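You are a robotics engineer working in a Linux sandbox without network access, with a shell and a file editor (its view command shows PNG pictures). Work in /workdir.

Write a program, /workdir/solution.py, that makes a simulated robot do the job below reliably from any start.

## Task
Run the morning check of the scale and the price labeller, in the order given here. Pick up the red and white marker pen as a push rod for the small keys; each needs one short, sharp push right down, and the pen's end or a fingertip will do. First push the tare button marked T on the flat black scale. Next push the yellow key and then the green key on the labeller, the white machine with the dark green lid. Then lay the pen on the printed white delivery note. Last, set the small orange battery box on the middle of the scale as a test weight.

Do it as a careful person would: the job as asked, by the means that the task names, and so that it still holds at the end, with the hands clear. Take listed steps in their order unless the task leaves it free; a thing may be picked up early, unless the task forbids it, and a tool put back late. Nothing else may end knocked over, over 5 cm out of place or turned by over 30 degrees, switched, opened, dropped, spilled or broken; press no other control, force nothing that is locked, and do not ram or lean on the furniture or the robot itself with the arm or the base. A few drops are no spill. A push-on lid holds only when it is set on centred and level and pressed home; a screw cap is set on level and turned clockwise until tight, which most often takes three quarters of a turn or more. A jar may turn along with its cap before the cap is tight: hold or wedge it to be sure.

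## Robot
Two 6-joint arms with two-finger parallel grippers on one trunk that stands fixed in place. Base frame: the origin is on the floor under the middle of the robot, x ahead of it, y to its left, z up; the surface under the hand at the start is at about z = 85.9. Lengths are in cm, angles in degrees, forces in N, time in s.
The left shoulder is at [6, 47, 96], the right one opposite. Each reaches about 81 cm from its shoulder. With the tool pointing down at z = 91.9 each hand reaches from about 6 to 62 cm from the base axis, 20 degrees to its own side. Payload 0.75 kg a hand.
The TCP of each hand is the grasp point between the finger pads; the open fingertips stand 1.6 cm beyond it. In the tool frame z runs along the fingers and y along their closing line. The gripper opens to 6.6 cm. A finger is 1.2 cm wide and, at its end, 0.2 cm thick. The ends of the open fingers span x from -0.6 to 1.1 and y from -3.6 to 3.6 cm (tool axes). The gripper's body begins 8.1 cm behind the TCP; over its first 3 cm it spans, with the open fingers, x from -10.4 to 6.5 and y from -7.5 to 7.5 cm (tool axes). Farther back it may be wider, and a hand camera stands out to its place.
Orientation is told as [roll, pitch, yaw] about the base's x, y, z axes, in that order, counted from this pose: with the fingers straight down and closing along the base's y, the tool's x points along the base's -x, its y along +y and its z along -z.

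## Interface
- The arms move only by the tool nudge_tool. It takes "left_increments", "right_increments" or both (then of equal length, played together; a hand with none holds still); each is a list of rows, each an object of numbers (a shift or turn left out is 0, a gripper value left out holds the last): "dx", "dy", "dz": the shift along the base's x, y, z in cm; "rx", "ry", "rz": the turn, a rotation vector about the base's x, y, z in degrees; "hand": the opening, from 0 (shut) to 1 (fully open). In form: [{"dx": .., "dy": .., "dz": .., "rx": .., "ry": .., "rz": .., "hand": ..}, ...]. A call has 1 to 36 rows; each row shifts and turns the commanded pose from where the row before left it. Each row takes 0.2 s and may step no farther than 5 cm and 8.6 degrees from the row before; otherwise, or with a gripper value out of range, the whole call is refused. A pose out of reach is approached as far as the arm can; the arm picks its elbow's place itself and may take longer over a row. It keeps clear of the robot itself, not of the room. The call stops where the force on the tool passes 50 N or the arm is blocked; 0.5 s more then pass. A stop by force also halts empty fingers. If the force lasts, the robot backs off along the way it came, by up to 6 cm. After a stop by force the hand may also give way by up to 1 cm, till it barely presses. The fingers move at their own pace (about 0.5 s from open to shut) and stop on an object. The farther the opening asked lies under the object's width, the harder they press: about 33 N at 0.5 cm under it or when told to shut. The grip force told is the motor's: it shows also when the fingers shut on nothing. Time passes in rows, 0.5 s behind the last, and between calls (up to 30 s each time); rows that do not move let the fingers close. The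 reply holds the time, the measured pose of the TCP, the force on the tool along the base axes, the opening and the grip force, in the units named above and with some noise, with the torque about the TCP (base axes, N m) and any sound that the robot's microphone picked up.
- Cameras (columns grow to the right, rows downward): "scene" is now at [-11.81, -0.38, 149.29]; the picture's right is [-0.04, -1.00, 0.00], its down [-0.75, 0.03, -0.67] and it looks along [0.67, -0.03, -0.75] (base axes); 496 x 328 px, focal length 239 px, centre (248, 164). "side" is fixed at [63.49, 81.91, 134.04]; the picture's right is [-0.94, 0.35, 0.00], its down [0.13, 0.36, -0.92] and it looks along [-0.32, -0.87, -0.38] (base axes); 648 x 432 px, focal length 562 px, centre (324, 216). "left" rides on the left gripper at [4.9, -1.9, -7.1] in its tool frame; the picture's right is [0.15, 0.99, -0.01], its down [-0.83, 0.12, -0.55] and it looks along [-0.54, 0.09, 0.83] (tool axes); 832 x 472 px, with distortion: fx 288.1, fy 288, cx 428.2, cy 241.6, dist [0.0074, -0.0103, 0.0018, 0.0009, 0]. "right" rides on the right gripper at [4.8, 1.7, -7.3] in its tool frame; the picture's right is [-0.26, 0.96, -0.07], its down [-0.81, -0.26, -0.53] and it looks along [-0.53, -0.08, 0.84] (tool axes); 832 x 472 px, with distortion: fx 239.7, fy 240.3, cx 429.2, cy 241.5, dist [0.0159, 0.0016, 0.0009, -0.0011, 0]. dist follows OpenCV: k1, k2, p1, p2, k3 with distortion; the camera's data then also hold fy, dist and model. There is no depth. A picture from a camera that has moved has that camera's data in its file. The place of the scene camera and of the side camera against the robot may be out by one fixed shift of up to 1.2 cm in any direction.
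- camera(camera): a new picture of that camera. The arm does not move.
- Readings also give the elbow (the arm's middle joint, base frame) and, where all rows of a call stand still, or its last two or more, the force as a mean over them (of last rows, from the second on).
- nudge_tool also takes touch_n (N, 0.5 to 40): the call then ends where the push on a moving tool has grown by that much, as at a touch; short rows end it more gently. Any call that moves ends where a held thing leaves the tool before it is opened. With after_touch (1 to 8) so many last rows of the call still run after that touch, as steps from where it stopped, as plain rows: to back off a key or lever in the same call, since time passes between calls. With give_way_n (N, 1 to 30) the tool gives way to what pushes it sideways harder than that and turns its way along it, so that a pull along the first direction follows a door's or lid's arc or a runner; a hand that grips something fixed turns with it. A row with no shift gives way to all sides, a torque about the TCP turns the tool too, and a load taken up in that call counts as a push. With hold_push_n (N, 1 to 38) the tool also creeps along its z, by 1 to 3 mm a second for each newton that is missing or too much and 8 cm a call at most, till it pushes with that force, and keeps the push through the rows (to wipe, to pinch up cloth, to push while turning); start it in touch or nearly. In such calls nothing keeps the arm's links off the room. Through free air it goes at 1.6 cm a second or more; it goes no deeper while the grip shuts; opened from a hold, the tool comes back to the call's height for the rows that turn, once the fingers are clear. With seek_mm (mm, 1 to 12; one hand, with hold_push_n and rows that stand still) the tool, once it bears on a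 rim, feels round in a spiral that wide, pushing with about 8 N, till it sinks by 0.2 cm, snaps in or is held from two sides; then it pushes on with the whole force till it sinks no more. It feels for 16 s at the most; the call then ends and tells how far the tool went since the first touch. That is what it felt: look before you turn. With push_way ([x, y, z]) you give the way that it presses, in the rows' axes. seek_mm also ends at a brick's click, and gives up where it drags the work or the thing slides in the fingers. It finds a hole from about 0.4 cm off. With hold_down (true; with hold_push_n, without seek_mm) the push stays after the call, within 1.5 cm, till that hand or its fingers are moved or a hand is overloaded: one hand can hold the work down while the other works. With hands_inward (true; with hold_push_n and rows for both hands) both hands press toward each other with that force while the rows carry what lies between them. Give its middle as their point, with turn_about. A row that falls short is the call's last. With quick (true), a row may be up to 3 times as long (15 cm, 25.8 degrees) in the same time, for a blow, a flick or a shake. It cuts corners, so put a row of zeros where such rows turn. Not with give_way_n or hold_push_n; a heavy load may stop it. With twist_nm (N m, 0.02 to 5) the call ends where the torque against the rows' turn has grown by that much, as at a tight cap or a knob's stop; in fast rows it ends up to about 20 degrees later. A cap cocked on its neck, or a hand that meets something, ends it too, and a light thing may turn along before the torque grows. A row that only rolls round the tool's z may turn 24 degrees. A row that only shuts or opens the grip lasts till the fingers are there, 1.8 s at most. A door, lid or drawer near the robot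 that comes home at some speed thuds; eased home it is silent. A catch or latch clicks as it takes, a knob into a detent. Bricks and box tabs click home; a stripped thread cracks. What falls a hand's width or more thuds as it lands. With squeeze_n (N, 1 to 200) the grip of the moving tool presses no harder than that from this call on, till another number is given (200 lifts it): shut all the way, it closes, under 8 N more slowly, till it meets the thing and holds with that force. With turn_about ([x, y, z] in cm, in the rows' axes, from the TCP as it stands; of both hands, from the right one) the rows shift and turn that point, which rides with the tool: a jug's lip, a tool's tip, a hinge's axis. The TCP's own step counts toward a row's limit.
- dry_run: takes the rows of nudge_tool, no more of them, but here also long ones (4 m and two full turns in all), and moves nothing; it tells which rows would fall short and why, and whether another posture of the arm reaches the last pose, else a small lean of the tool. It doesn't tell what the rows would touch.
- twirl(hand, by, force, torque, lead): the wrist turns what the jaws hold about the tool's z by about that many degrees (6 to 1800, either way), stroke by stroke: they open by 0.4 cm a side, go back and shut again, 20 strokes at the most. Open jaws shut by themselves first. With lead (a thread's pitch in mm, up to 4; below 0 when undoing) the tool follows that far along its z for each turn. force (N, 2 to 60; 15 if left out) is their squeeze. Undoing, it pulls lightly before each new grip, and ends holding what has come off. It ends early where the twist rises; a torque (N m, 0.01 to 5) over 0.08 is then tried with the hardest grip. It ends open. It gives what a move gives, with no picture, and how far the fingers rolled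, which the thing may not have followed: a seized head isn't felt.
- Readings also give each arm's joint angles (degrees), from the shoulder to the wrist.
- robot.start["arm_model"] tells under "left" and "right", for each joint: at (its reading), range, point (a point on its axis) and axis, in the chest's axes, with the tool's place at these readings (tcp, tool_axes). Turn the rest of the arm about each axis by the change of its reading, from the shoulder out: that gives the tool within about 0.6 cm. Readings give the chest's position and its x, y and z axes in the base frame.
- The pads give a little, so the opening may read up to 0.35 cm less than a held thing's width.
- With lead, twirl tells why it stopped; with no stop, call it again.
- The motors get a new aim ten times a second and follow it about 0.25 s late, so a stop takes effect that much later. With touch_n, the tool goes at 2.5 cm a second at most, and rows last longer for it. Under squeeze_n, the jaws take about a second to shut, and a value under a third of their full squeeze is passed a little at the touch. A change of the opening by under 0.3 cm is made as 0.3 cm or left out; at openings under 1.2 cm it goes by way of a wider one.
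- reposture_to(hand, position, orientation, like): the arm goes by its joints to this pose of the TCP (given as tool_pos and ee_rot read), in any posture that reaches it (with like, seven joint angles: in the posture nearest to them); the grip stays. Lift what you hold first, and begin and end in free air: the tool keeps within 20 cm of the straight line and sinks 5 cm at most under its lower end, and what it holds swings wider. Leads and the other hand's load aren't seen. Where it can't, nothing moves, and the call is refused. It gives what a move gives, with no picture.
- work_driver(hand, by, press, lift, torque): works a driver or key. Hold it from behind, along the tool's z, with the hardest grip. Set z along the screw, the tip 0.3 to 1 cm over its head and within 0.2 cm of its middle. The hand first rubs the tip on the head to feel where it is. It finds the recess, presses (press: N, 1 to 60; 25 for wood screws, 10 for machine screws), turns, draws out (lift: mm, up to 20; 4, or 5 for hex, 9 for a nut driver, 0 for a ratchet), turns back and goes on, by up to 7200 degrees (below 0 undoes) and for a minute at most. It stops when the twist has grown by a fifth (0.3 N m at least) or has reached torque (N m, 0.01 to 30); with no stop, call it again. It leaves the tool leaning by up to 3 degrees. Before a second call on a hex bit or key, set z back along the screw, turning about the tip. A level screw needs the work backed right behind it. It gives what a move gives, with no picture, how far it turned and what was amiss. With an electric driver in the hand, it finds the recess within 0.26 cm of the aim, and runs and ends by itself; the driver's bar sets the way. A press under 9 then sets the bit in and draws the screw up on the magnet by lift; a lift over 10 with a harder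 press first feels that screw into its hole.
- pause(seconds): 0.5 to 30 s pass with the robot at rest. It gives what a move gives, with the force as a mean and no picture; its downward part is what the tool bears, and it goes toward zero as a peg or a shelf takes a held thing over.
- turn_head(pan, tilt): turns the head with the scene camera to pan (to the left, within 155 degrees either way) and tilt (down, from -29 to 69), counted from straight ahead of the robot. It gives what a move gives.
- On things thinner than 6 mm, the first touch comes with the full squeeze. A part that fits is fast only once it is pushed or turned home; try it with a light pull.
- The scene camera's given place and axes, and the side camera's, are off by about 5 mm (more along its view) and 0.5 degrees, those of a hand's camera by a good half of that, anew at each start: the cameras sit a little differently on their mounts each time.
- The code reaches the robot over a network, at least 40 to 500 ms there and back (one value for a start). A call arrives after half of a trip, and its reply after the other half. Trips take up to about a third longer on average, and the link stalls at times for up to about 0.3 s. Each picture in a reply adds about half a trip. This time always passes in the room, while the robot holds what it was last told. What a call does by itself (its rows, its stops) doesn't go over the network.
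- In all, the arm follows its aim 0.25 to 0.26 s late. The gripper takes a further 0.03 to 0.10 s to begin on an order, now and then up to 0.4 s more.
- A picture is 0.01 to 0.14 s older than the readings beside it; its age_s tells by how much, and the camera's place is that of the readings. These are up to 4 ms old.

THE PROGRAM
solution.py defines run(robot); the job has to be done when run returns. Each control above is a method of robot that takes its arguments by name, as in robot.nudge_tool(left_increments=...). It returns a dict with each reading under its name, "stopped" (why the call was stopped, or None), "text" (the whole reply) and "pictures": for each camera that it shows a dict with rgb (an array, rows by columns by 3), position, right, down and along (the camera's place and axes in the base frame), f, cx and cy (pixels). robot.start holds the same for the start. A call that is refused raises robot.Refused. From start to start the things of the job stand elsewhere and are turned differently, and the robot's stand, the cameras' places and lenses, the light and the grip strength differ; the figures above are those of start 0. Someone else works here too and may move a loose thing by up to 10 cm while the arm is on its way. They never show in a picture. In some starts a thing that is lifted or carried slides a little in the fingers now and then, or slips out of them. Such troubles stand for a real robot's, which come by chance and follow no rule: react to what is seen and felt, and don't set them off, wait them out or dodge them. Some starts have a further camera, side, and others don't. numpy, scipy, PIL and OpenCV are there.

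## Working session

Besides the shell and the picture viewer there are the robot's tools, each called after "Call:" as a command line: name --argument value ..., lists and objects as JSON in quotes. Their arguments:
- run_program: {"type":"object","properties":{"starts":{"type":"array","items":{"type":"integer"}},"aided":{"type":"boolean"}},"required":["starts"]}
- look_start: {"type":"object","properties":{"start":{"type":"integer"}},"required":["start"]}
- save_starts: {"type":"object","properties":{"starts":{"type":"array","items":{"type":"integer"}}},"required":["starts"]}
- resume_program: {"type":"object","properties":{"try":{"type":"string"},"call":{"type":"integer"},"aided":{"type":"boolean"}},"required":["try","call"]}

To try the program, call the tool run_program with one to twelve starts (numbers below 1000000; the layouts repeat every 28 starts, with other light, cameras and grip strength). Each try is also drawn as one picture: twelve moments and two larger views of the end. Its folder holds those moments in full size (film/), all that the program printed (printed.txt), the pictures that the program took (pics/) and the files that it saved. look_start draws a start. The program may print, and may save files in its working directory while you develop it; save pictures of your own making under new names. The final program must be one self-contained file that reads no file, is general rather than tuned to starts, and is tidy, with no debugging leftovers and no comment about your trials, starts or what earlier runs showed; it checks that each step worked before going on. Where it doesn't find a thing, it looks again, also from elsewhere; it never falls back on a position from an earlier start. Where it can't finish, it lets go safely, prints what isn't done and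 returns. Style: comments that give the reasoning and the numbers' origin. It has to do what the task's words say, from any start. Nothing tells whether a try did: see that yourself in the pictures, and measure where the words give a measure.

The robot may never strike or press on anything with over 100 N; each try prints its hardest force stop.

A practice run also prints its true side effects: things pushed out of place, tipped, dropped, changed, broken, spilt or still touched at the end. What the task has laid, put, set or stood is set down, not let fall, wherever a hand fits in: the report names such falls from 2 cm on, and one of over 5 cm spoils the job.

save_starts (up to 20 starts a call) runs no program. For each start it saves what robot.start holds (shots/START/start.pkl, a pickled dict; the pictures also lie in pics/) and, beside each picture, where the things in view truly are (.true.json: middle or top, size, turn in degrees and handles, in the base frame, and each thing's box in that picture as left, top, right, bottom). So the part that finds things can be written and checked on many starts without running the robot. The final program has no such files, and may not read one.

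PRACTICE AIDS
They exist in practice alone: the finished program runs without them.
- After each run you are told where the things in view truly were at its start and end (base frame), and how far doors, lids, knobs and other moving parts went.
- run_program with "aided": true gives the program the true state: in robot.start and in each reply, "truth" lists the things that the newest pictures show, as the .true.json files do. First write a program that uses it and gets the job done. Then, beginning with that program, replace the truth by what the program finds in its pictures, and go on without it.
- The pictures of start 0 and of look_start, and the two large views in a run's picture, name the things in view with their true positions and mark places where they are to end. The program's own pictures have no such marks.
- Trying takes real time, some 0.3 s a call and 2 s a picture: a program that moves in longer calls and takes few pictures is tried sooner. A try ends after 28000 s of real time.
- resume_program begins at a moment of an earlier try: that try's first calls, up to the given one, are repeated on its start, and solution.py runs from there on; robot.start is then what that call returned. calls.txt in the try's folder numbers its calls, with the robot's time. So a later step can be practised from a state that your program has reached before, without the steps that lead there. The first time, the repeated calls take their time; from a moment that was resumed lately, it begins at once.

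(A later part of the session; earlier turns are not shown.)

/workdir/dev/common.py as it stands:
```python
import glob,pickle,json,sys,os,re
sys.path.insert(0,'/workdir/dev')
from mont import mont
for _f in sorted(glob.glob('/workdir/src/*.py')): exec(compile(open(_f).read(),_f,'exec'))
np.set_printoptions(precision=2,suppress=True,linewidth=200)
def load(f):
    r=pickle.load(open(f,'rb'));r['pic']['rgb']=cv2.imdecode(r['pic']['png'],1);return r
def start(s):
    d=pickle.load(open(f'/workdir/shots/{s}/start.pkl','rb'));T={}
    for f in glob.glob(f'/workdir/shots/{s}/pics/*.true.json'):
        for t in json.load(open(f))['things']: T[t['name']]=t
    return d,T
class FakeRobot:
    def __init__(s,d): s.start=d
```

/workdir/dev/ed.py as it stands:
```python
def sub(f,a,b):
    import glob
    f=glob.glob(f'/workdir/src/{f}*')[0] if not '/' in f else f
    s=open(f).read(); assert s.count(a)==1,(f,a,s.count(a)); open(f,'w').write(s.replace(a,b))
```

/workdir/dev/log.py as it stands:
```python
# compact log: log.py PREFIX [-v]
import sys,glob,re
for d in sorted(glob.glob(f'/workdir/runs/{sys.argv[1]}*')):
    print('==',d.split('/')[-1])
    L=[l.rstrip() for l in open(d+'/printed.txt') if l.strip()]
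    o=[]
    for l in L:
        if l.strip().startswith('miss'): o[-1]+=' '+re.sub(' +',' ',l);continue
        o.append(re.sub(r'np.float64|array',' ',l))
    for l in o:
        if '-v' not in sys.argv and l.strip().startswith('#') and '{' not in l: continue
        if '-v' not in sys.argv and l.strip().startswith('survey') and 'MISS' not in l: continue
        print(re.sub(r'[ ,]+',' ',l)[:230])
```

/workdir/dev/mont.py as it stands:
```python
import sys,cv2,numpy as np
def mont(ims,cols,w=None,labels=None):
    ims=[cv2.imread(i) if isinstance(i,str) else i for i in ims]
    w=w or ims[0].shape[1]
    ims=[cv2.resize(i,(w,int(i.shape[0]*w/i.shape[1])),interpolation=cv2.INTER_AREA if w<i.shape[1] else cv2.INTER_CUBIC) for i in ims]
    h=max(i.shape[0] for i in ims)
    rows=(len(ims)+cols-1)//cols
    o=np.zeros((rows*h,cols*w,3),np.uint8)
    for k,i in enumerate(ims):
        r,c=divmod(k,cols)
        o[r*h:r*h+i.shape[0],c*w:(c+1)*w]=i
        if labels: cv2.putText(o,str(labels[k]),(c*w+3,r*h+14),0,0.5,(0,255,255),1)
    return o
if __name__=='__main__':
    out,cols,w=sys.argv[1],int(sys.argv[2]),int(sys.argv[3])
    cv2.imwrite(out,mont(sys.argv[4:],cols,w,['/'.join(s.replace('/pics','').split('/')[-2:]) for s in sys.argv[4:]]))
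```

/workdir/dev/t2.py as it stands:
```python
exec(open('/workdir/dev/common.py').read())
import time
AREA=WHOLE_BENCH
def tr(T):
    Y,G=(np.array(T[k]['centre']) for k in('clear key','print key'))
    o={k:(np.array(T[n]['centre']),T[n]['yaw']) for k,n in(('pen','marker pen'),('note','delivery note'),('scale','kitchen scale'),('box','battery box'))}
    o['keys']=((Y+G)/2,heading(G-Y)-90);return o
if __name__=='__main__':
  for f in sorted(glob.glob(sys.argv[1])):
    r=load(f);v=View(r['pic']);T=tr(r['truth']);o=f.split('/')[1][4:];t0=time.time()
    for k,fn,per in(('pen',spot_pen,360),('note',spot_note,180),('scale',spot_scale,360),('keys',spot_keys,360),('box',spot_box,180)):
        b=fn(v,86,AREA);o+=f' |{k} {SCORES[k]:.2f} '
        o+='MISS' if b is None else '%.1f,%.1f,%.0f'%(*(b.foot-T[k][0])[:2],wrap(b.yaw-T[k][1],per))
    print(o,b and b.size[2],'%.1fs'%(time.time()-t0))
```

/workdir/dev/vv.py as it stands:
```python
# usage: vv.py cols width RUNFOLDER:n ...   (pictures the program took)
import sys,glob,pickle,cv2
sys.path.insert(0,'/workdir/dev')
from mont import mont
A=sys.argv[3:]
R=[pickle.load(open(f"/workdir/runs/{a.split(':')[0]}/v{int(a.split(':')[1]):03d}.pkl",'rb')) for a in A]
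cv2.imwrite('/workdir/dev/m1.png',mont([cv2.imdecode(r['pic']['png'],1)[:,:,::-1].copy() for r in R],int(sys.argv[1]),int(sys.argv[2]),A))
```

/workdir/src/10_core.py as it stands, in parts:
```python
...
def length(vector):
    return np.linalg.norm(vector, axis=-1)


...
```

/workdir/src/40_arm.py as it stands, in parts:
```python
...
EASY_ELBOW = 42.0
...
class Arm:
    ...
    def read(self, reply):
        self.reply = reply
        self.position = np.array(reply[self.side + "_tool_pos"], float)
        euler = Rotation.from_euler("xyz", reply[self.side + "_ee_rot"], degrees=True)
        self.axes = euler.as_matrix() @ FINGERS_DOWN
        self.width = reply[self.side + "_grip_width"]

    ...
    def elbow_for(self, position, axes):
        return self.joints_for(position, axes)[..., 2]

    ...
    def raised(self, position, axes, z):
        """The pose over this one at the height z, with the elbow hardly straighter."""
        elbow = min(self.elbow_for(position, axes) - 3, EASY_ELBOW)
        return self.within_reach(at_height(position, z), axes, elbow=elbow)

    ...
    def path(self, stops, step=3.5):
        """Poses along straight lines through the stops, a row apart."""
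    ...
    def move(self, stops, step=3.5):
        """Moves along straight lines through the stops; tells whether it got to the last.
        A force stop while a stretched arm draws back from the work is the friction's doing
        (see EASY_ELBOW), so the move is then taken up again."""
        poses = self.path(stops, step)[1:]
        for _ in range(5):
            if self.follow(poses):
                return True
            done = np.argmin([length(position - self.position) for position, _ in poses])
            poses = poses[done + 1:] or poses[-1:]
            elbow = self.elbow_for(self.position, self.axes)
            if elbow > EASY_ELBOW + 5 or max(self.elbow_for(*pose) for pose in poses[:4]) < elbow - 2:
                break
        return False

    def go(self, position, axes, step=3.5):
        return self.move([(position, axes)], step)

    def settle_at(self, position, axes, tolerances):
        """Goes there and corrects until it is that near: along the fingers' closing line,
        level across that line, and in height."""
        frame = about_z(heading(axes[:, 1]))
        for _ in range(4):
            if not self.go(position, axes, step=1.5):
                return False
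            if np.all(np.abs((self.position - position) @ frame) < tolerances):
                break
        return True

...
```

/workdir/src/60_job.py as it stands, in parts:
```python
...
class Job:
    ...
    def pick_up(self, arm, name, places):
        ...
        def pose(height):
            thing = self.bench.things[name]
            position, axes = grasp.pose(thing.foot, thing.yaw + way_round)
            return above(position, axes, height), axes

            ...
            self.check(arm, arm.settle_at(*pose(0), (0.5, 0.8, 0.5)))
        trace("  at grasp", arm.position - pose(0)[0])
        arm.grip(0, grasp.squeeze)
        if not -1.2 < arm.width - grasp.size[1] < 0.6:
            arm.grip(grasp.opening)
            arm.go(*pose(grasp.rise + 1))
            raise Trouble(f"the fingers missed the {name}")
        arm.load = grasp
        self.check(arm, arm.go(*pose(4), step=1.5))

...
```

View /workdir/dev/m1.png

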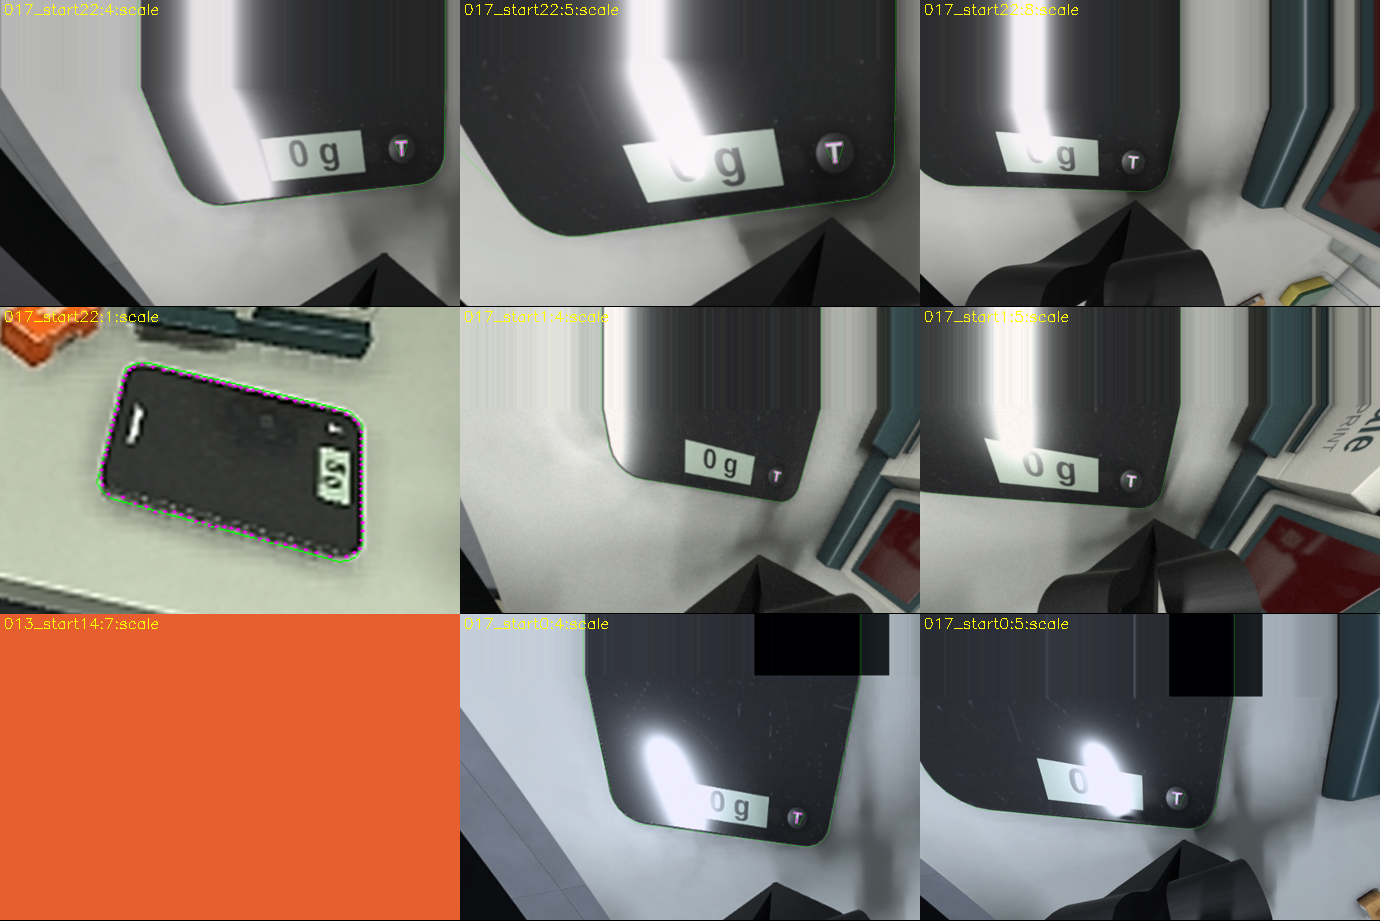

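```bash
cd /workdir && python dev/ov.py 3 460 013_start14:8:scale 013_start14:10:scale; python dev/t2.py 'runs/007*/v001.pkl'
python - <<'E'
s=open('dev/log.py').read()
s=s.replace("        print(re.sub(r'[ ,]+',' ',l)[:230])","""        if '-q' in sys.argv:
            t=l.strip()
            if "{'heard': 'click'}" in t: print('click',end=' ');continue
            if t.startswith(('STEP','push axes','hover','grasp','place','plan box','at ')): continue
            if t.startswith('spot') and 'None' not in t and float(t.split()[2])>.25: continue
            if t.startswith('fit') and float(t.split('] ')[-1].split()[0])>.8: continue
        print(re.sub(r'[ ,]+',' ',l)[:230])""")
open('dev/log.py','w').write(s)
E
```

```text
013_start14:8:scale spot 0.33 (array([-0.8, -0.8,  0. ]), 6.0) [-0.1   0.17  0.03]
   fit [-0.39 -0.34 -0.04] 5.4 0.999 [ 2.13 -0.16  0.14] 0.99 [45, 27]
013_start14:10:scale spot 0.33 (array([-0.8, -0.8,  0. ]), 6.0) [-0.1   0.17  0.03]
   fit [-0.26 -0.21 -0.01] 5.3 1.0 [ 2.65 -0.49  0.17] 0.97 [45, 27]
start1 |pen 0.79 0.9,-0.1,-3 |note 0.88 1.0,-0.5,0 |scale 0.84 0.8,-1.4,1 |keys 0.64 1.4,-1.2,0 |box 0.92 1.4,-0.9,-1 4.0 7.2s
start11 |pen 0.74 -0.6,-0.7,0 |note 0.83 -0.8,-0.9,1 |scale 0.78 -1.2,-0.9,2 |keys 0.62 -0.9,-0.8,0 |box 0.89 -0.7,-1.0,-2 4.0 7.2s
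start14 |pen 0.85 0.4,0.3,0 |note 0.87 0.7,0.2,-1 |scale 0.80 -0.1,0.1,2 |keys 0.79 0.1,0.0,1 |box 0.81 0.4,0.1,1 4.0 6.9s
start15 |pen 0.68 1.3,1.2,-2 |note 0.77 1.2,0.7,1 |scale 0.85 0.5,-0.1,1 |keys 0.83 1.1,0.1,0 |box 0.92 0.9,0.4,1 4.0 7.1s
start19 |pen 0.78 0.4,0.6,-2 |note 0.79 -0.4,0.3,0 |scale 0.74 -0.2,0.2,-1 |keys 0.65 -0.5,0.4,1 |box 0.86 0.2,0.3,-1 4.0 7.4s
start22 |pen 0.81 -0.6,1.4,-3 |note 0.94 -1.3,1.5,0 |scale 0.76 -1.5,1.7,0 |keys 0.88 -2.0,1.8,0 |box 0.90 -1.0,1.4,-1 4.0 7.5s
start24 |pen 0.76 -0.1,-0.6,1 |note 0.92 -0.3,-0.0,-1 |scale 0.74 0.1,0.8,2 |keys 0.82 -0.6,0.8,1 |box 0.92 0.6,0.5,-1 4.0 7.5s
start26 |pen 0.87 -0.1,-1.0,-2 |note 0.86 -0.2,-1.5,-1 |scale 0.83 -0.2,-1.3,0 |keys 0.68 -0.4,-1.1,-0 |box 0.86 -0.2,-1.3,-0 4.0 7.5s
start3 |pen 0.79 -1.0,0.4,-1 |note 0.93 -1.5,-0.0,-1 |scale 0.73 -1.3,0.3,2 |keys 0.51 -1.5,0.4,1 |box 0.89 -0.5,0.1,1 4.0 7.3s
start6 |pen 0.69 0.4,0.9,0 |note 0.93 0.2,0.8,-1 |scale 0.81 -0.0,1.1,2 |keys 0.83 -0.1,1.0,2 |box 0.89 0.7,0.9,3 4.0 7.3s
start7 |pen 0.74 2.3,-0.5,0 |note 0.61 2.8,-0.5,-1 |scale 0.80 1.9,-2.2,-1 |keys 0.69 2.8,-1.8,-1 |box 0.94 1.5,-1.1,-1 4.0 7.1s
start9 |pen 0.62 1.5,-0.2,0 |note 0.77 1.6,-0.1,-1 |scale 0.80 1.0,-0.5,0 |keys 0.58 1.3,-0.8,2 |box 0.90 1.5,-0.2,-1 4.0 7.4s
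```

Call:
run_program --starts '[1,7,22,13]' --aided true

```text
start 1: the program ran to its end; ended at 237 s after 123 calls; force stops 1, the hardest at 50 N; side effects: none; picture: runs/018_start1/film.png
truly, at the start (base frame, cm): marker pen middle [43.7, 31.7, 87.0], turned 28.0 degrees; kitchen scale tare button middle [51.0, -30.2, 88.0], slid to -0.0 (shut 0.0, open 0.2); clear key middle [64.8, -23.9, 96.3], slid to -0.0 (shut 0.0, open 0.2); print key middle [65.4, -18.4, 96.3], slid to -0.0 (shut 0.0, open 0.2); delivery note middle [49.0, 13.1, 86.1], turned 3.0 degrees; battery box middle [55.3, -5.1, 88.1], turned 135.0 degrees; kitchen scale pan top [45.0, -20.0, 87.9], turned 3.0 degrees; kitchen scale middle [45.0, -21.8, 87.0], turned 3.0 degrees
truly, at the end (base frame, cm): marker pen middle [48.5, 14.2, 87.1], turned -33.0 degrees; kitchen scale tare button middle [51.1, -30.1, 88.0], slid to -0.0 (shut 0.0, open 0.2); clear key middle [64.8, -23.9, 96.3], slid to -0.0 (shut 0.0, open 0.2); print key middle [65.4, -18.4, 96.3], slid to -0.0 (shut 0.0, open 0.2); delivery note middle [48.8, 12.5, 86.1], turned 3.0 degrees; battery box middle [44.7, -20.7, 89.9]; kitchen scale pan top [44.6, -20.3, 87.9], turned 6.0 degrees; kitchen scale middle [44.8, -22.1, 87.0], turned 6.0 degrees; right bench drawer middle [42.7, -41.0, 74.2], slid to 0.0 (shut 0.0, open 33.0)
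truly, parts that move: kitchen scale tare button slides from 0 (shut) to 2 (open) mm: -0 at the start, -0 to -0 on the way, -0 at the end; clear key slides from 0 (shut) to 2 (open) mm: -0 at the start, -0 to -0 on the way, -0 at the end; print key slides from 0 (shut) to 2 (open) mm: -0 at the start, -0 to -0 on the way, -0 at the end; right bench drawer slides from 0 (shut) to 330 (open) mm: 0 at the start, 0 to 0 on the way, 0 at the end; left bench drawer slides from 0 (shut) to 330 (open) mm: 0 at the start, 0 to 0 on the way, 0 at the end; labeller roll lid turns from 0 (shut) to 105 (open) degrees: -0 at the start, -0 to -0 on the way, -0 at the end

start 7: the program ran to its end; ended at 186 s after 91 calls; force stops 0; side effects: none; picture: runs/018_start7/film.png
truly, at the start (base frame, cm): marker pen middle [56.3, 21.7, 87.4], turned -120.0 degrees; kitchen scale tare button middle [56.3, -26.2, 88.4], slid to -0.0 (shut 0.0, open 0.2); clear key middle [69.4, -20.6, 96.7], slid to -0.0 (shut 0.0, open 0.2); print key middle [69.9, -15.1, 96.7], slid to -0.0 (shut 0.0, open 0.2); delivery note middle [69.6, 18.3, 86.5], turned -92.0 degrees; battery box middle [45.1, 7.4, 88.5], turned -172.0 degrees; kitchen scale pan top [49.3, -16.8, 88.3], turned 9.0 degrees; kitchen scale middle [49.5, -18.6, 87.4], turned 9.0 degrees
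truly, at the end (base frame, cm): marker pen middle [69.1, 19.4, 87.4], turned -44.0 degrees; clear key middle [69.4, -20.6, 96.7], slid to -0.0 (shut 0.0, open 0.2); print key middle [69.9, -15.1, 96.7], slid to -0.0 (shut 0.0, open 0.2); delivery note middle [69.5, 18.4, 86.5], turned -92.0 degrees; battery box middle [49.8, -17.6, 90.3]; kitchen scale pan top [49.2, -16.8, 88.3], turned 10.0 degrees
truly, parts that move: kitchen scale tare button slides from 0 (shut) to 2 (open) mm: -0 at the start, -0 to -0 on the way, -0 at the end; clear key slides from 0 (shut) to 2 (open) mm: -0 at the start, -0 to -0 on the way, -0 at the end; print key slides from 0 (shut) to 2 (open) mm: -0 at the start, -0 to -0 on the way, -0 at the end; left bench drawer slides from 0 (shut) to 330 (open) mm: 0 at the start, 0 to 0 on the way, 0 at the end; right bench drawer slides from 0 (shut) to 330 (open) mm: 0 at the start, 0 to 0 on the way, 0 at the end; labeller roll lid turns from 0 (shut) to 105 (open) degrees: -0 at the start, -0 to -0 on the way, -0 at the end

start 22: the program ran to its end; ended at 238 s after 122 calls; force stops 5, the hardest at 50 N; side effects: none; picture: runs/018_start22/film.png
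truly, at the start (base frame, cm): marker pen middle [37.2, 11.8, 86.2], turned -107.0 degrees; kitchen scale tare button middle [48.6, -33.6, 87.2], slid to -0.0 (shut 0.0, open 0.2); clear key middle [64.0, -23.9, 95.5], slid to -0.0 (shut 0.0, open 0.2); print key middle [64.6, -18.4, 95.5], slid to -0.0 (shut 0.0, open 0.2); delivery note middle [62.1, 21.9, 85.3], turned -15.0 degrees; battery box middle [59.7, -7.1, 87.3], turned 137.0 degrees; kitchen scale pan top [45.3, -22.3, 87.1], turned -12.0 degrees; kitchen scale middle [44.9, -24.1, 86.2], turned -12.0 degrees
truly, at the end (base frame, cm): marker pen middle [60.3, 21.8, 86.2], turned -19.0 degrees; kitchen scale tare button middle [48.6, -33.6, 87.2], slid to -0.0 (shut 0.0, open 0.2); clear key middle [64.0, -23.9, 95.5], slid to -0.0 (shut 0.0, open 0.2); print key middle [64.6, -18.4, 95.5], slid to -0.0 (shut 0.0, open 0.2); delivery note middle [62.1, 21.9, 85.3], turned -15.0 degrees; battery box middle [45.0, -22.5, 89.1]; kitchen scale pan top [45.3, -22.3, 87.1], turned -12.0 degrees; kitchen scale middle [44.9, -24.1, 86.2], turned -12.0 degrees; right bench drawer middle [42.2, -41.2, 73.4], slid to 0.0 (shut 0.0, open 33.0)
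truly, parts that move: kitchen scale tare button slides from 0 (shut) to 2 (open) mm: -0 at the start, -0 to -0 on the way, -0 at the end; clear key slides from 0 (shut) to 2 (open) mm: -0 at the start, -0 to -0 on the way, -0 at the end; print key slides from 0 (shut) to 2 (open) mm: -0 at the start, -0 to -0 on the way, -0 at the end; right bench drawer slides from 0 (shut) to 330 (open) mm: 0 at the start, 0 to 0 on the way, 0 at the end; left bench drawer slides from 0 (shut) to 330 (open) mm: 0 at the start, 0 to 0 on the way, 0 at the end; labeller roll lid turns from 0 (shut) to 105 (open) degrees: -0 at the start, -0 to -0 on the way, -0 at the end

start 13: the program ran to its end; ended at 209 s after 116 calls; force stops 0; side effects: none; picture: runs/018_start13/film.png
truly, at the start (base frame, cm): marker pen middle [43.8, 27.5, 87.5], turned -135.0 degrees; kitchen scale tare button middle [54.3, -27.0, 88.5], slid to -0.0 (shut 0.0, open 0.2); clear key middle [69.5, -19.1, 96.8], slid to -0.0 (shut 0.0, open 0.2); print key middle [70.0, -13.6, 96.8], slid to -0.0 (shut 0.0, open 0.2); delivery note middle [66.6, 22.5, 86.6], turned 96.0 degrees; battery box middle [52.4, 4.0, 88.6], turned -14.0 degrees; kitchen scale pan top [50.4, -15.9, 88.4], turned -8.0 degrees; kitchen scale middle [50.2, -17.7, 87.5], turned -8.0 degrees
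truly, at the end (base frame, cm): marker pen middle [67.2, 23.4, 87.5], turned 141.0 degrees; kitchen scale tare button middle [54.4, -27.0, 88.5], slid to -0.0 (shut 0.0, open 0.2); clear key middle [69.5, -19.1, 96.8], slid to -0.0 (shut 0.0, open 0.2); print key middle [70.0, -13.6, 96.8], slid to -0.0 (shut 0.0, open 0.2); delivery note middle [66.3, 22.3, 86.6], turned 97.0 degrees; battery box middle [50.7, -16.3, 90.4]; kitchen scale pan top [50.4, -15.9, 88.4], turned -8.0 degrees
truly, parts that move: kitchen scale tare button slides from 0 (shut) to 2 (open) mm: -0 at the start, -0 to -0 on the way, -0 at the end; clear key slides from 0 (shut) to 2 (open) mm: -0 at the start, -0 to -0 on the way, -0 at the end; print key slides from 0 (shut) to 2 (open) mm: -0 at the start, -0 to -0 on the way, -0 at the end; left bench drawer slides from 0 (shut) to 330 (open) mm: 0 at the start, 0 to 0 on the way, 0 at the end; right bench drawer slides from 0 (shut) to 330 (open) mm: 0 at the start, 0 to 0 on the way, 0 at the end; labeller roll lid turns from 0 (shut) to 105 (open) degrees: -0 at the start, -0 to -0 on the way, -0 at the end
```

```bash
cd /workdir; python dev/log.py 018 -q
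```

```text
== 018_start1
 fit pen [44.71 30.59 86.44] 29 1.008 skew [ 2.39 -4.53 0.03] 0.0 [0 0]
Trying to pick up the pen: the pen is not clearly seen.
click click click  pen on note [-0.26 1.89 -0. ]
 #83 t169.2 L 6 [55.05 -3.9 90.2] [0.2 -53.2 -43.7] F [-17.3 17.6 -2.0] w 4.5 4.6 move<go {'stopped': 'stopped in row 5 (left hand): the force on the tool passed its limit at 50 N (the readings are from after the stop); the comman
Trying to set the box on the scale: the left arm was stopped.
 box on scale [ 0.29 0.35 -0. ]
 pen on note [-0.2 2.07 -0. ]
The morning check is done.
== 018_start13
 spot scale 0.24 ( ([ 50.93 -17.4 86.96]) 348 (1.8))
click click click  pen on note [ 0.78 -1.6 -0. ]
 box on scale [ 0.3 0.41 -0. ]
 pen on note [ 0.86 -1.73 -0. ]
The morning check is done.
== 018_start22
 spot scale 0.21 ( ([ 43.49 -23.66 86.13]) 352 (1.8))
click click click  pen on note [ 1.73 0.5 -0. ]
 #74 t154.1 L 6 [58.69 -5.25 89.66] [-10.9 -58.2 -35.2] F [-24.3 20.3 0.8] w 4.65 4.1 move<go {'stopped': 'stopped in row 4 (left hand): the force on the tool passed its limit at 50 N (the readings are from after the stop); the co
 #75 t155.5 L 4 [57.73 -4.51 89.69] [-11.4 -57.5 -34.6] F [-22.5 17.6 -0.6] w 4.65 4.0 move<go {'stopped': 'stopped in row 4 (left hand): the force on the tool passed its limit at 50 N (the readings are from after the stop); the c
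 #76 t157.0 L 4 [57.5 -4.23 89.45] [-11.1 -56.6 -34.8] F [-22.8 19.3 -1.5] w 4.65 4.2 move<go {'stopped': 'stopped in row 4 (left hand): the force on the tool passed its limit at 50 N (the readings are from after the stop); the co
 #77 t158.4 L 3 [57.01 -3.72 89.34] [-10.9 -56.1 -34.9] F [-14.0 12.1 -1.6] w 4.65 4.0 move<go {'stopped': 'stopped in row 3 (left hand): the force on the tool passed its limit at 50 N (the readings are from after the stop); the c
Trying to set the box on the scale: the left arm was stopped.
 #81 t163.2 L 19 [56.18 -3.35 89.49] [-9.0 -52.0 -39.7] F [-19.4 17.6 -0.2] w 4.46 6.5 move<travel {'stopped': 'stopped in row 5 (left hand): the force on the tool passed its limit at 50 N (the readings are from after the stop); t
 box on scale [ 0.59 0.12 -0. ]
 pen on note [ 1.53 0.42 -0. ]
The morning check is done.
== 018_start7
click click click  pen on note [ 1.34 0.47 -0. ]
 box on scale [-0.18 0.66 -0. ]
 pen on note [ 1.21 0.97 -0. ]
The morning check is done.
```

```bash
cd /workdir && cp solution.py dev/v018.py; grep -v '^\s*$' runs/018_start1/printed.txt | sed -n '/set the box on the scale/,$p' | grep -v 'miss\|survey' | sed 's/, / /g' | cut -c1-150 | head -64
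```

```text
STEP set the box on the scale
  plan box [15.12  4.06   inf   inf]
  grasp 2.06 lean 55 tilt 0 yaw -46 offset [0.89 0.   3.19]
  #74 t152.7 L 3 [24.21 54.82 114.62] [-0.8 -1.2 0.2] F [9.0 2.7 6.8] w 6.55 0.0 grip<pick_up 
  #75 t158.2 L 24 [48.95 1.67 98.73] [0.4 -31.6 -46.2] F [-13.8 15.8 -3.7] w 6.55 0.0 move<travel 
  #76 pic v015 left  locate<pick_up<weigh_box
  spot box 0.91 (array([55.21 -6.04 86.7 ]) -44 np.float64(4.0))
  fit box [55.24 -5.66 86.62] -44 0.999 skew [ 2.55 -1.52 -0.05] 0.98 [43]
  grasp 2.34 lean 55 tilt 0 yaw -44 offset [0.89 0.   3.19]
  #77 t161.0 L 8 [53.25 -3.45 94.99] [-0.1 -54.8 -44.0] F [1.7 -1.0 6.9] w 6.55 0.1 move<travel 
  #78 t162.2 L 3 [53.24 -3.45 94.94] [-0.1 -54.8 -44.1] F [2.3 -1.7 5.8] w 6.55 0.0 grip<pick_up 
  #79 pic v016 left  locate<pick_up<weigh_box
  fit box [55.58 -4.56 86.6 ] -44 1.0 skew [ 4.49 -1.39 -0.38] 0.93 [46]
  #80 t163.8 L 3 [54.24 -3.27 93.25] [-0.3 -54.9 -43.9] F [-13.7 13.7 2.3] w 6.55 0.1 move<go 
  #81 t165.2 L 4 [56.25 -5.13 89.71] [0.0 -55.2 -43.7] F [-17.4 18.0 1.3] w 6.55 0.1 move<go 
  at grasp [ 0.04  0.04 -0.08]
  #82 t167.6 L 3 [56.27 -5.23 89.73] [-0.2 -55.1 -43.5] F [-3.7 2.5 3.1] w 4.51 5.0 grip<pick_up 
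  #83 t169.2 L 6 [55.05 -3.9 90.2] [0.2 -53.2 -43.7] F [-17.3 17.6 -2.0] w 4.5 4.6 move<go {'stopped': 'stopped in row 5 (left hand): the force on the
  #84 t170.4 L 3 [55.06 -3.9 90.18] [0.2 -53.2 -43.7] F [-12.6 14.0 -0.1] w 4.5 4.4 check<pick_up 
Trying to set the box on the scale: the left arm was stopped.
STEP set the box on the scale
  place 0.4 [40.21 -2.41 86.22] 250.0
  #87 t176.1 L 18 [39.89 -3.25 92.81] [-2.7 -55.4 -108.0] F [-6.6 4.5 0.8] w 4.5 4.4 move<travel 
  #88 t177.3 L 3 [39.99 -3.18 91.04] [-0.1 -55.1 -110.1] F [-0.1 1.0 2.9] w 4.5 4.8 move<go 
  #89 t178.1 L 1 [39.93 -3.22 90.71] [-0.1 -55.1 -110.1] F [0.8 0.8 3.0] w 4.5 4.6 touch_down<set_down 
  #90 t178.9 L 1 [39.98 -3.22 90.4] [0.1 -55.2 -110.3] F [2.2 -0.6 3.7] w 4.5 4.6 touch_down<set_down 
  #91 t179.8 L 1 [39.96 -3.26 90.28] [0.6 -55.6 -110.7] F [4.6 -1.5 4.9] w 4.49 3.9 touch_down<set_down 
  #92 t180.6 L 1 [39.98 -3.28 90.26] [0.8 -55.7 -110.9] F [0.0 2.1 5.7] w 4.49 4.1 touch_down<set_down 
  #93 t181.4 L 1 [39.98 -3.27 90.26] [0.5 -55.7 -110.5] F [-8.4 6.8 3.3] w 4.49 4.1 touch_down<set_down 
  at place [ 0.07 -0.03  0.85]
  #94 t182.6 L 3 [40.08 -3.26 90.2] [0.6 -55.5 -110.4] F [3.5 -2.8 3.2] w 6.59 0.0 grip<set_down 
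  #95 t184.4 L 6 [41.47 0.29 95.25] [-1.6 -54.9 -108.7] F [0.8 -1.2 -8.6] w 6.59 0.1 move<go 
  #96 t190.7 L 28 [24.17 54.95 114.65] [1.0 -0.1 -1.9] F [8.9 2.9 9.4] w 6.59 0.1 move<park 
  plan box [10.26  6.32  0.21  5.87]
  grasp 0.21 lean 15 tilt 0 yaw 64 offset [0.7  0.   2.94]
  #99 t201.8 R 3 [26.0 -47.05 113.51] [-0.4 1.8 -0.2] F [-2.0 0.4 -4.8] w 6.6 0.1 grip<pick_up 
  #100 t206.3 R 19 [37.72 -4.27 101.62] [-2.1 -10.5 65.0] F [0.6 -0.2 3.1] w 6.6 0.1 move<travel 
  #101 pic v019 right  locate<pick_up<weigh_box
  spot box 0.89 (array([40.06 -0.6  85.95]) 66 np.float64(4.0))
  fit box [39.3  -1.44 85.58] 66 0.994 skew [-0.67  0.97 -0.  ] 1.0 [45]
  grasp 0.11 lean 15 tilt 0 yaw 66 offset [0.7  0.   2.94]
  #102 t208.7 R 7 [39.13 -1.49 94.12] [0.3 -14.9 65.7] F [2.8 2.5 6.1] w 6.6 0.0 move<travel 
  #103 t210.0 R 3 [39.12 -1.47 94.05] [0.3 -14.8 65.7] F [0.4 -0.9 5.5] w 6.6 0.1 grip<pick_up 
  #104 pic v020 right  locate<pick_up<weigh_box
  fit box [39.2  -1.86 85.58] 66 1.0 skew [-3.56  1.07  0.02] 0.96 [46]
  #105 t211.4 R 3 [39.17 -1.81 92.18] [0.0 -14.9 65.9] F [-1.2 -1.5 2.0] w 6.6 0.0 move<go 
  #106 t212.9 R 4 [39.55 -1.39 88.97] [-0.1 -15.0 65.7] F [2.3 3.1 6.2] w 6.6 0.1 move<go 
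  at grasp [ 0.07 -0.17  0.44]
  #107 t215.3 R 3 [39.4 -1.32 88.65] [0.0 -15.1 66.1] F [0.4 1.6 3.9] w 4.54 4.4 grip<pick_up 
  #108 t216.7 R 4 [39.54 -1.77 92.45] [0.1 -14.8 65.9] F [0.6 0.8 -11.9] w 4.52 3.7 move<go 
  place 0.01 [ 44.4  -20.36  87.84] 30.0
  #109 t219.6 R 11 [44.8 -19.9 95.07] [-0.7 -15.2 30.3] F [17.4 12.3 -2.3] w 4.52 4.0 move<travel 
  #110 t220.8 R 3 [44.99 -19.97 92.38] [0.0 -15.4 29.7] F [-2.7 -1.4 1.0] w 4.52 4.6 move<go 
  #111 t221.6 R 1 [45.01 -19.96 92.05] [0.1 -15.3 29.7] F [0.1 0.8 3.5] w 4.52 3.8 touch_down<set_down 
  #112 t222.4 R 1 [44.99 -20.02 91.63] [0.1 -15.4 29.7] F [1.5 1.8 4.2] w 4.52 4.3 touch_down<set_down 
  #113 t223.2 R 1 [44.97 -20.05 91.32] [0.1 -15.4 29.7] F [1.5 1.4 4.2] w 4.52 3.9 touch_down<set_down 
  #114 t224.0 R 1 [44.95 -20.09 90.98] [0.1 -15.4 29.7] F [0.9 2.4 3.6] w 4.52 4.0 touch_down<set_down 
  #115 t224.9 R 1 [44.95 -20.11 90.59] [0.1 -15.5 29.7] F [1.9 2.0 5.4] w 4.52 4.1 touch_down<set_down 
  #116 t225.7 R 1 [44.98 -20.08 90.46] [0.2 -15.8 29.7] F [1.1 1.5 8.7] w 4.51 3.6 touch_down<set_down 
  #117 t226.7 R 1 [45.03 -20.04 90.41] [0.2 -16.1 29.7] F [-4.2 -2.8 10.4] w 4.34 6.8 touch_down<set_down 
  #118 t227.5 R 1 [44.93 -20.09 90.42] [0.2 -15.7 29.7] F [-12.2 -7.3 1.3] w 4.3 6.0 touch_down<set_down 
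  at place [-0.07 -0.08 -0.36]
  #119 t229.8 R 3 [44.89 -20.12 90.41] [0.2 -15.6 29.6] F [-5.9 -3.4 -3.9] w 6.6 0.2 grip<set_down 
  #120 t231.4 R 5 [44.4 -20.3 95.74] [0.0 -14.7 30.0] F [-0.3 0.1 -9.4] w 6.6 0.0 move<go 
```

View /workdir/runs/018_start1/film.png

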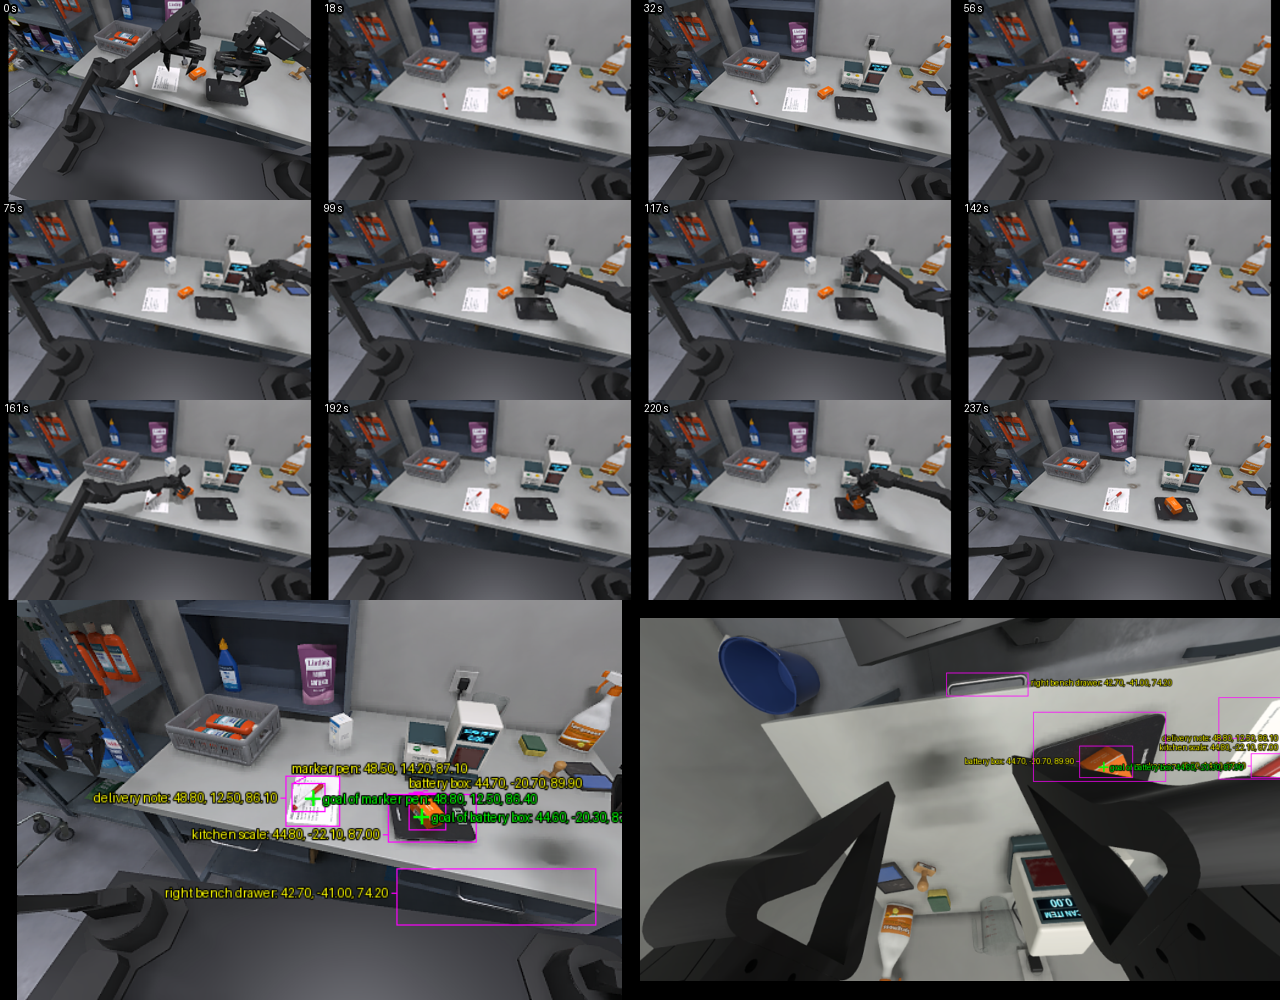

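```bash
cd /workdir && cat > dev/mv.py <<'E'
# when did things move (aided runs)
import sys,glob,pickle,numpy as np
for d in sorted(glob.glob(f'/workdir/runs/{sys.argv[1]}*')):
    print('==',d.split('/')[-1]);last={}
    for f in sorted(glob.glob(d+'/v*.pkl')):
        r=pickle.load(open(f,'rb'))
        for k,t in r['truth'].items():
            if 'centre' not in t or 'button' in k or 'pan' in k: continue
            c=np.array(t['centre'])
            if k in last and np.linalg.norm(c-last[k])>.25: print(' ',f[-8:-4],'#%d'%r['call'],k,last[k],'->',c,t.get('yaw'))
            last[k]=c
E
python dev/mv.py 018_start1 | head -14; python dev/log.py 018_start1 | head -16;  python dev/vv.py 2 700 018_start1:2 018_start1:3 018_start1:19 018_start1:16
```

```text
== 018_start1
  v003 #10 marker pen [43.7 31.7 87. ] -> [46.1 39.9 87. ] 37.0
  v003 #10 bathroom cleaner cap [79.5 39.8 89.6] -> [69.4 41.7 89.6] 169.0
  v006 #18 bathroom cleaner cap [69.4 41.7 89.6] -> [79.5 39.8 89.6] 169.0
  v007 #21 bathroom cleaner cap [79.5 39.8 89.6] -> [69.4 41.7 89.6] 169.0
  v008 #34 marker pen [46.1 39.9 87. ] -> [46.4 39.6 94.6] 37.0
  v010 #44 kitchen scale [ 45.  -21.8  87. ] -> [ 44.8 -22.1  87. ] 6.0
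  v012 #53 bathroom cleaner cap [69.4 41.7 89.6] -> [79.5 39.8 89.6] 169.0
  v013 #55 bathroom cleaner cap [79.5 39.8 89.6] -> [69.4 41.7 89.6] 169.0
  v014 #73 marker pen [46.4 39.6 94.6] -> [48.5 14.2 87.1] -33.0
  v014 #73 delivery note [49.  13.1 86.1] -> [48.8 12.5 86.1] 3.0
  v014 #73 bathroom cleaner bottle [81.4 49.7 89.6] -> [71.3 51.7 89.6] 169.0
  v017 #86 battery box [55.3 -5.1 88.1] -> [54.1 -3.7 88.6] None
  v018 #98 battery box [54.1 -3.7 88.6] -> [39.5 -2.2 88.1] None
== 018_start1
STEP pick up the pen
 grasp 0.13 lean 10 tilt 0 yaw 27 offset [0.5 0. 1.79]
 spot pen 0.75 ( ([43.56 30.03 86. ]) 30 (1.8))
 fit pen [44.71 30.59 86.44] 29 1.008 skew [ 2.39 -4.53 0.03] 0.96 [38 35]
 grasp 0.09 lean 10 tilt 0 yaw 29 offset [0.5 0. 1.79]
 fit pen [44.71 30.59 86.44] 29 1.008 skew [ 2.39 -4.53 0.03] 0.0 [0 0]
Trying to pick up the pen: the pen is not clearly seen.
STEP pick up the pen
 grasp 0.14 lean 10 tilt 0 yaw 37 offset [0.5 0. 1.79]
 spot pen 0.8 ( ([47.54 38.98 86. ]) 40 (1.8))
 fit pen [47.34 39.07 86.29] 39 1.005 skew [ 2.99 -3.8 0.04] 0.94 [37 35]
 grasp 0.09 lean 10 tilt 0 yaw 39 offset [0.5 0. 1.79]
 fit pen [46.65 39.8 85.93] 40 0.992 skew [ 0.74 -1.04 -0.33] 0.88 [43 0]
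 at grasp [-0.15 -0.07 0.12]
STEP push the tare button
```

View /workdir/dev/m1.png

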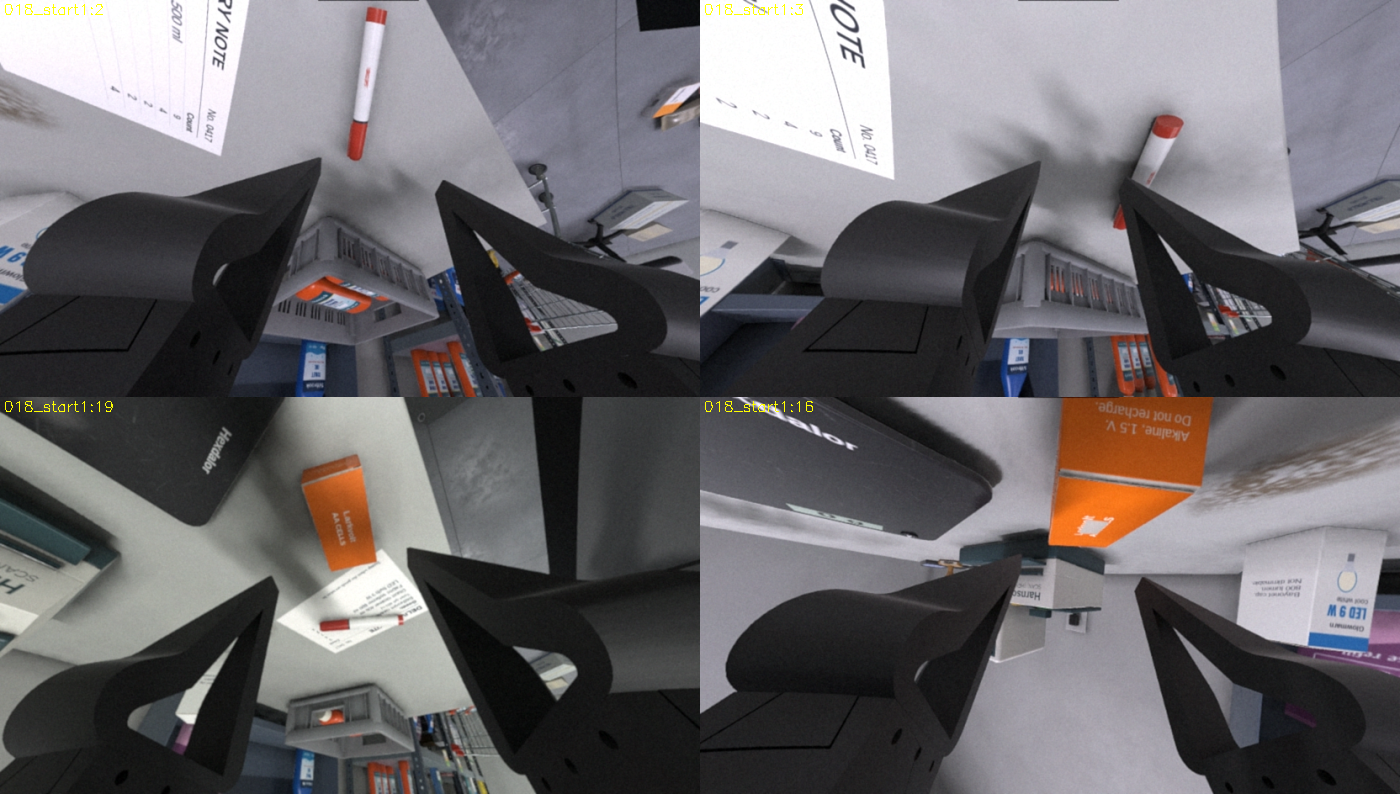

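```bash
cd /workdir && python - <<'E'
import sys; sys.path.insert(0,'dev')
from ed import sub
sub('40','''        poses = self.path(stops, step)[1:]
        for _ in range(5):''','''        poses = self.path(stops, step)[1:]
        outward = np.diff(length((np.array([self.position, poses[-1][0]]) - self.shoulder)[:, :2]))[0]
        for _ in range(6):''')
sub('40','''            elbow = self.elbow_for(self.position, self.axes)
            if elbow > EASY_ELBOW + 5 or max(self.elbow_for(*pose) for pose in poses[:4]) < elbow - 2:
''','''            if outward > 1 or self.elbow_for(self.position, self.axes) > EASY_ELBOW + 10:
''')
sub('40','''        level across that line, and in height."""''','''        level across that line, and in height. Tells whether the way was free: friction
        leaves it 1.5 cm off at most, and more corrections would press on what is in the way."""''')
sub('40','''            if not self.go(position, axes, step=1.5):
                return False
            if np.all''','''            if not self.go(position, axes, step=1.5) or length(self.position - position) > 2:
                return False
            if np.all''')
sub('60','arm.go(*pose(4), step=1.5))','arm.go(*arm.raised(*pose(0), arm.position[2] + 4), step=1.0))')
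E
./mk
```

```text
(no output)
```

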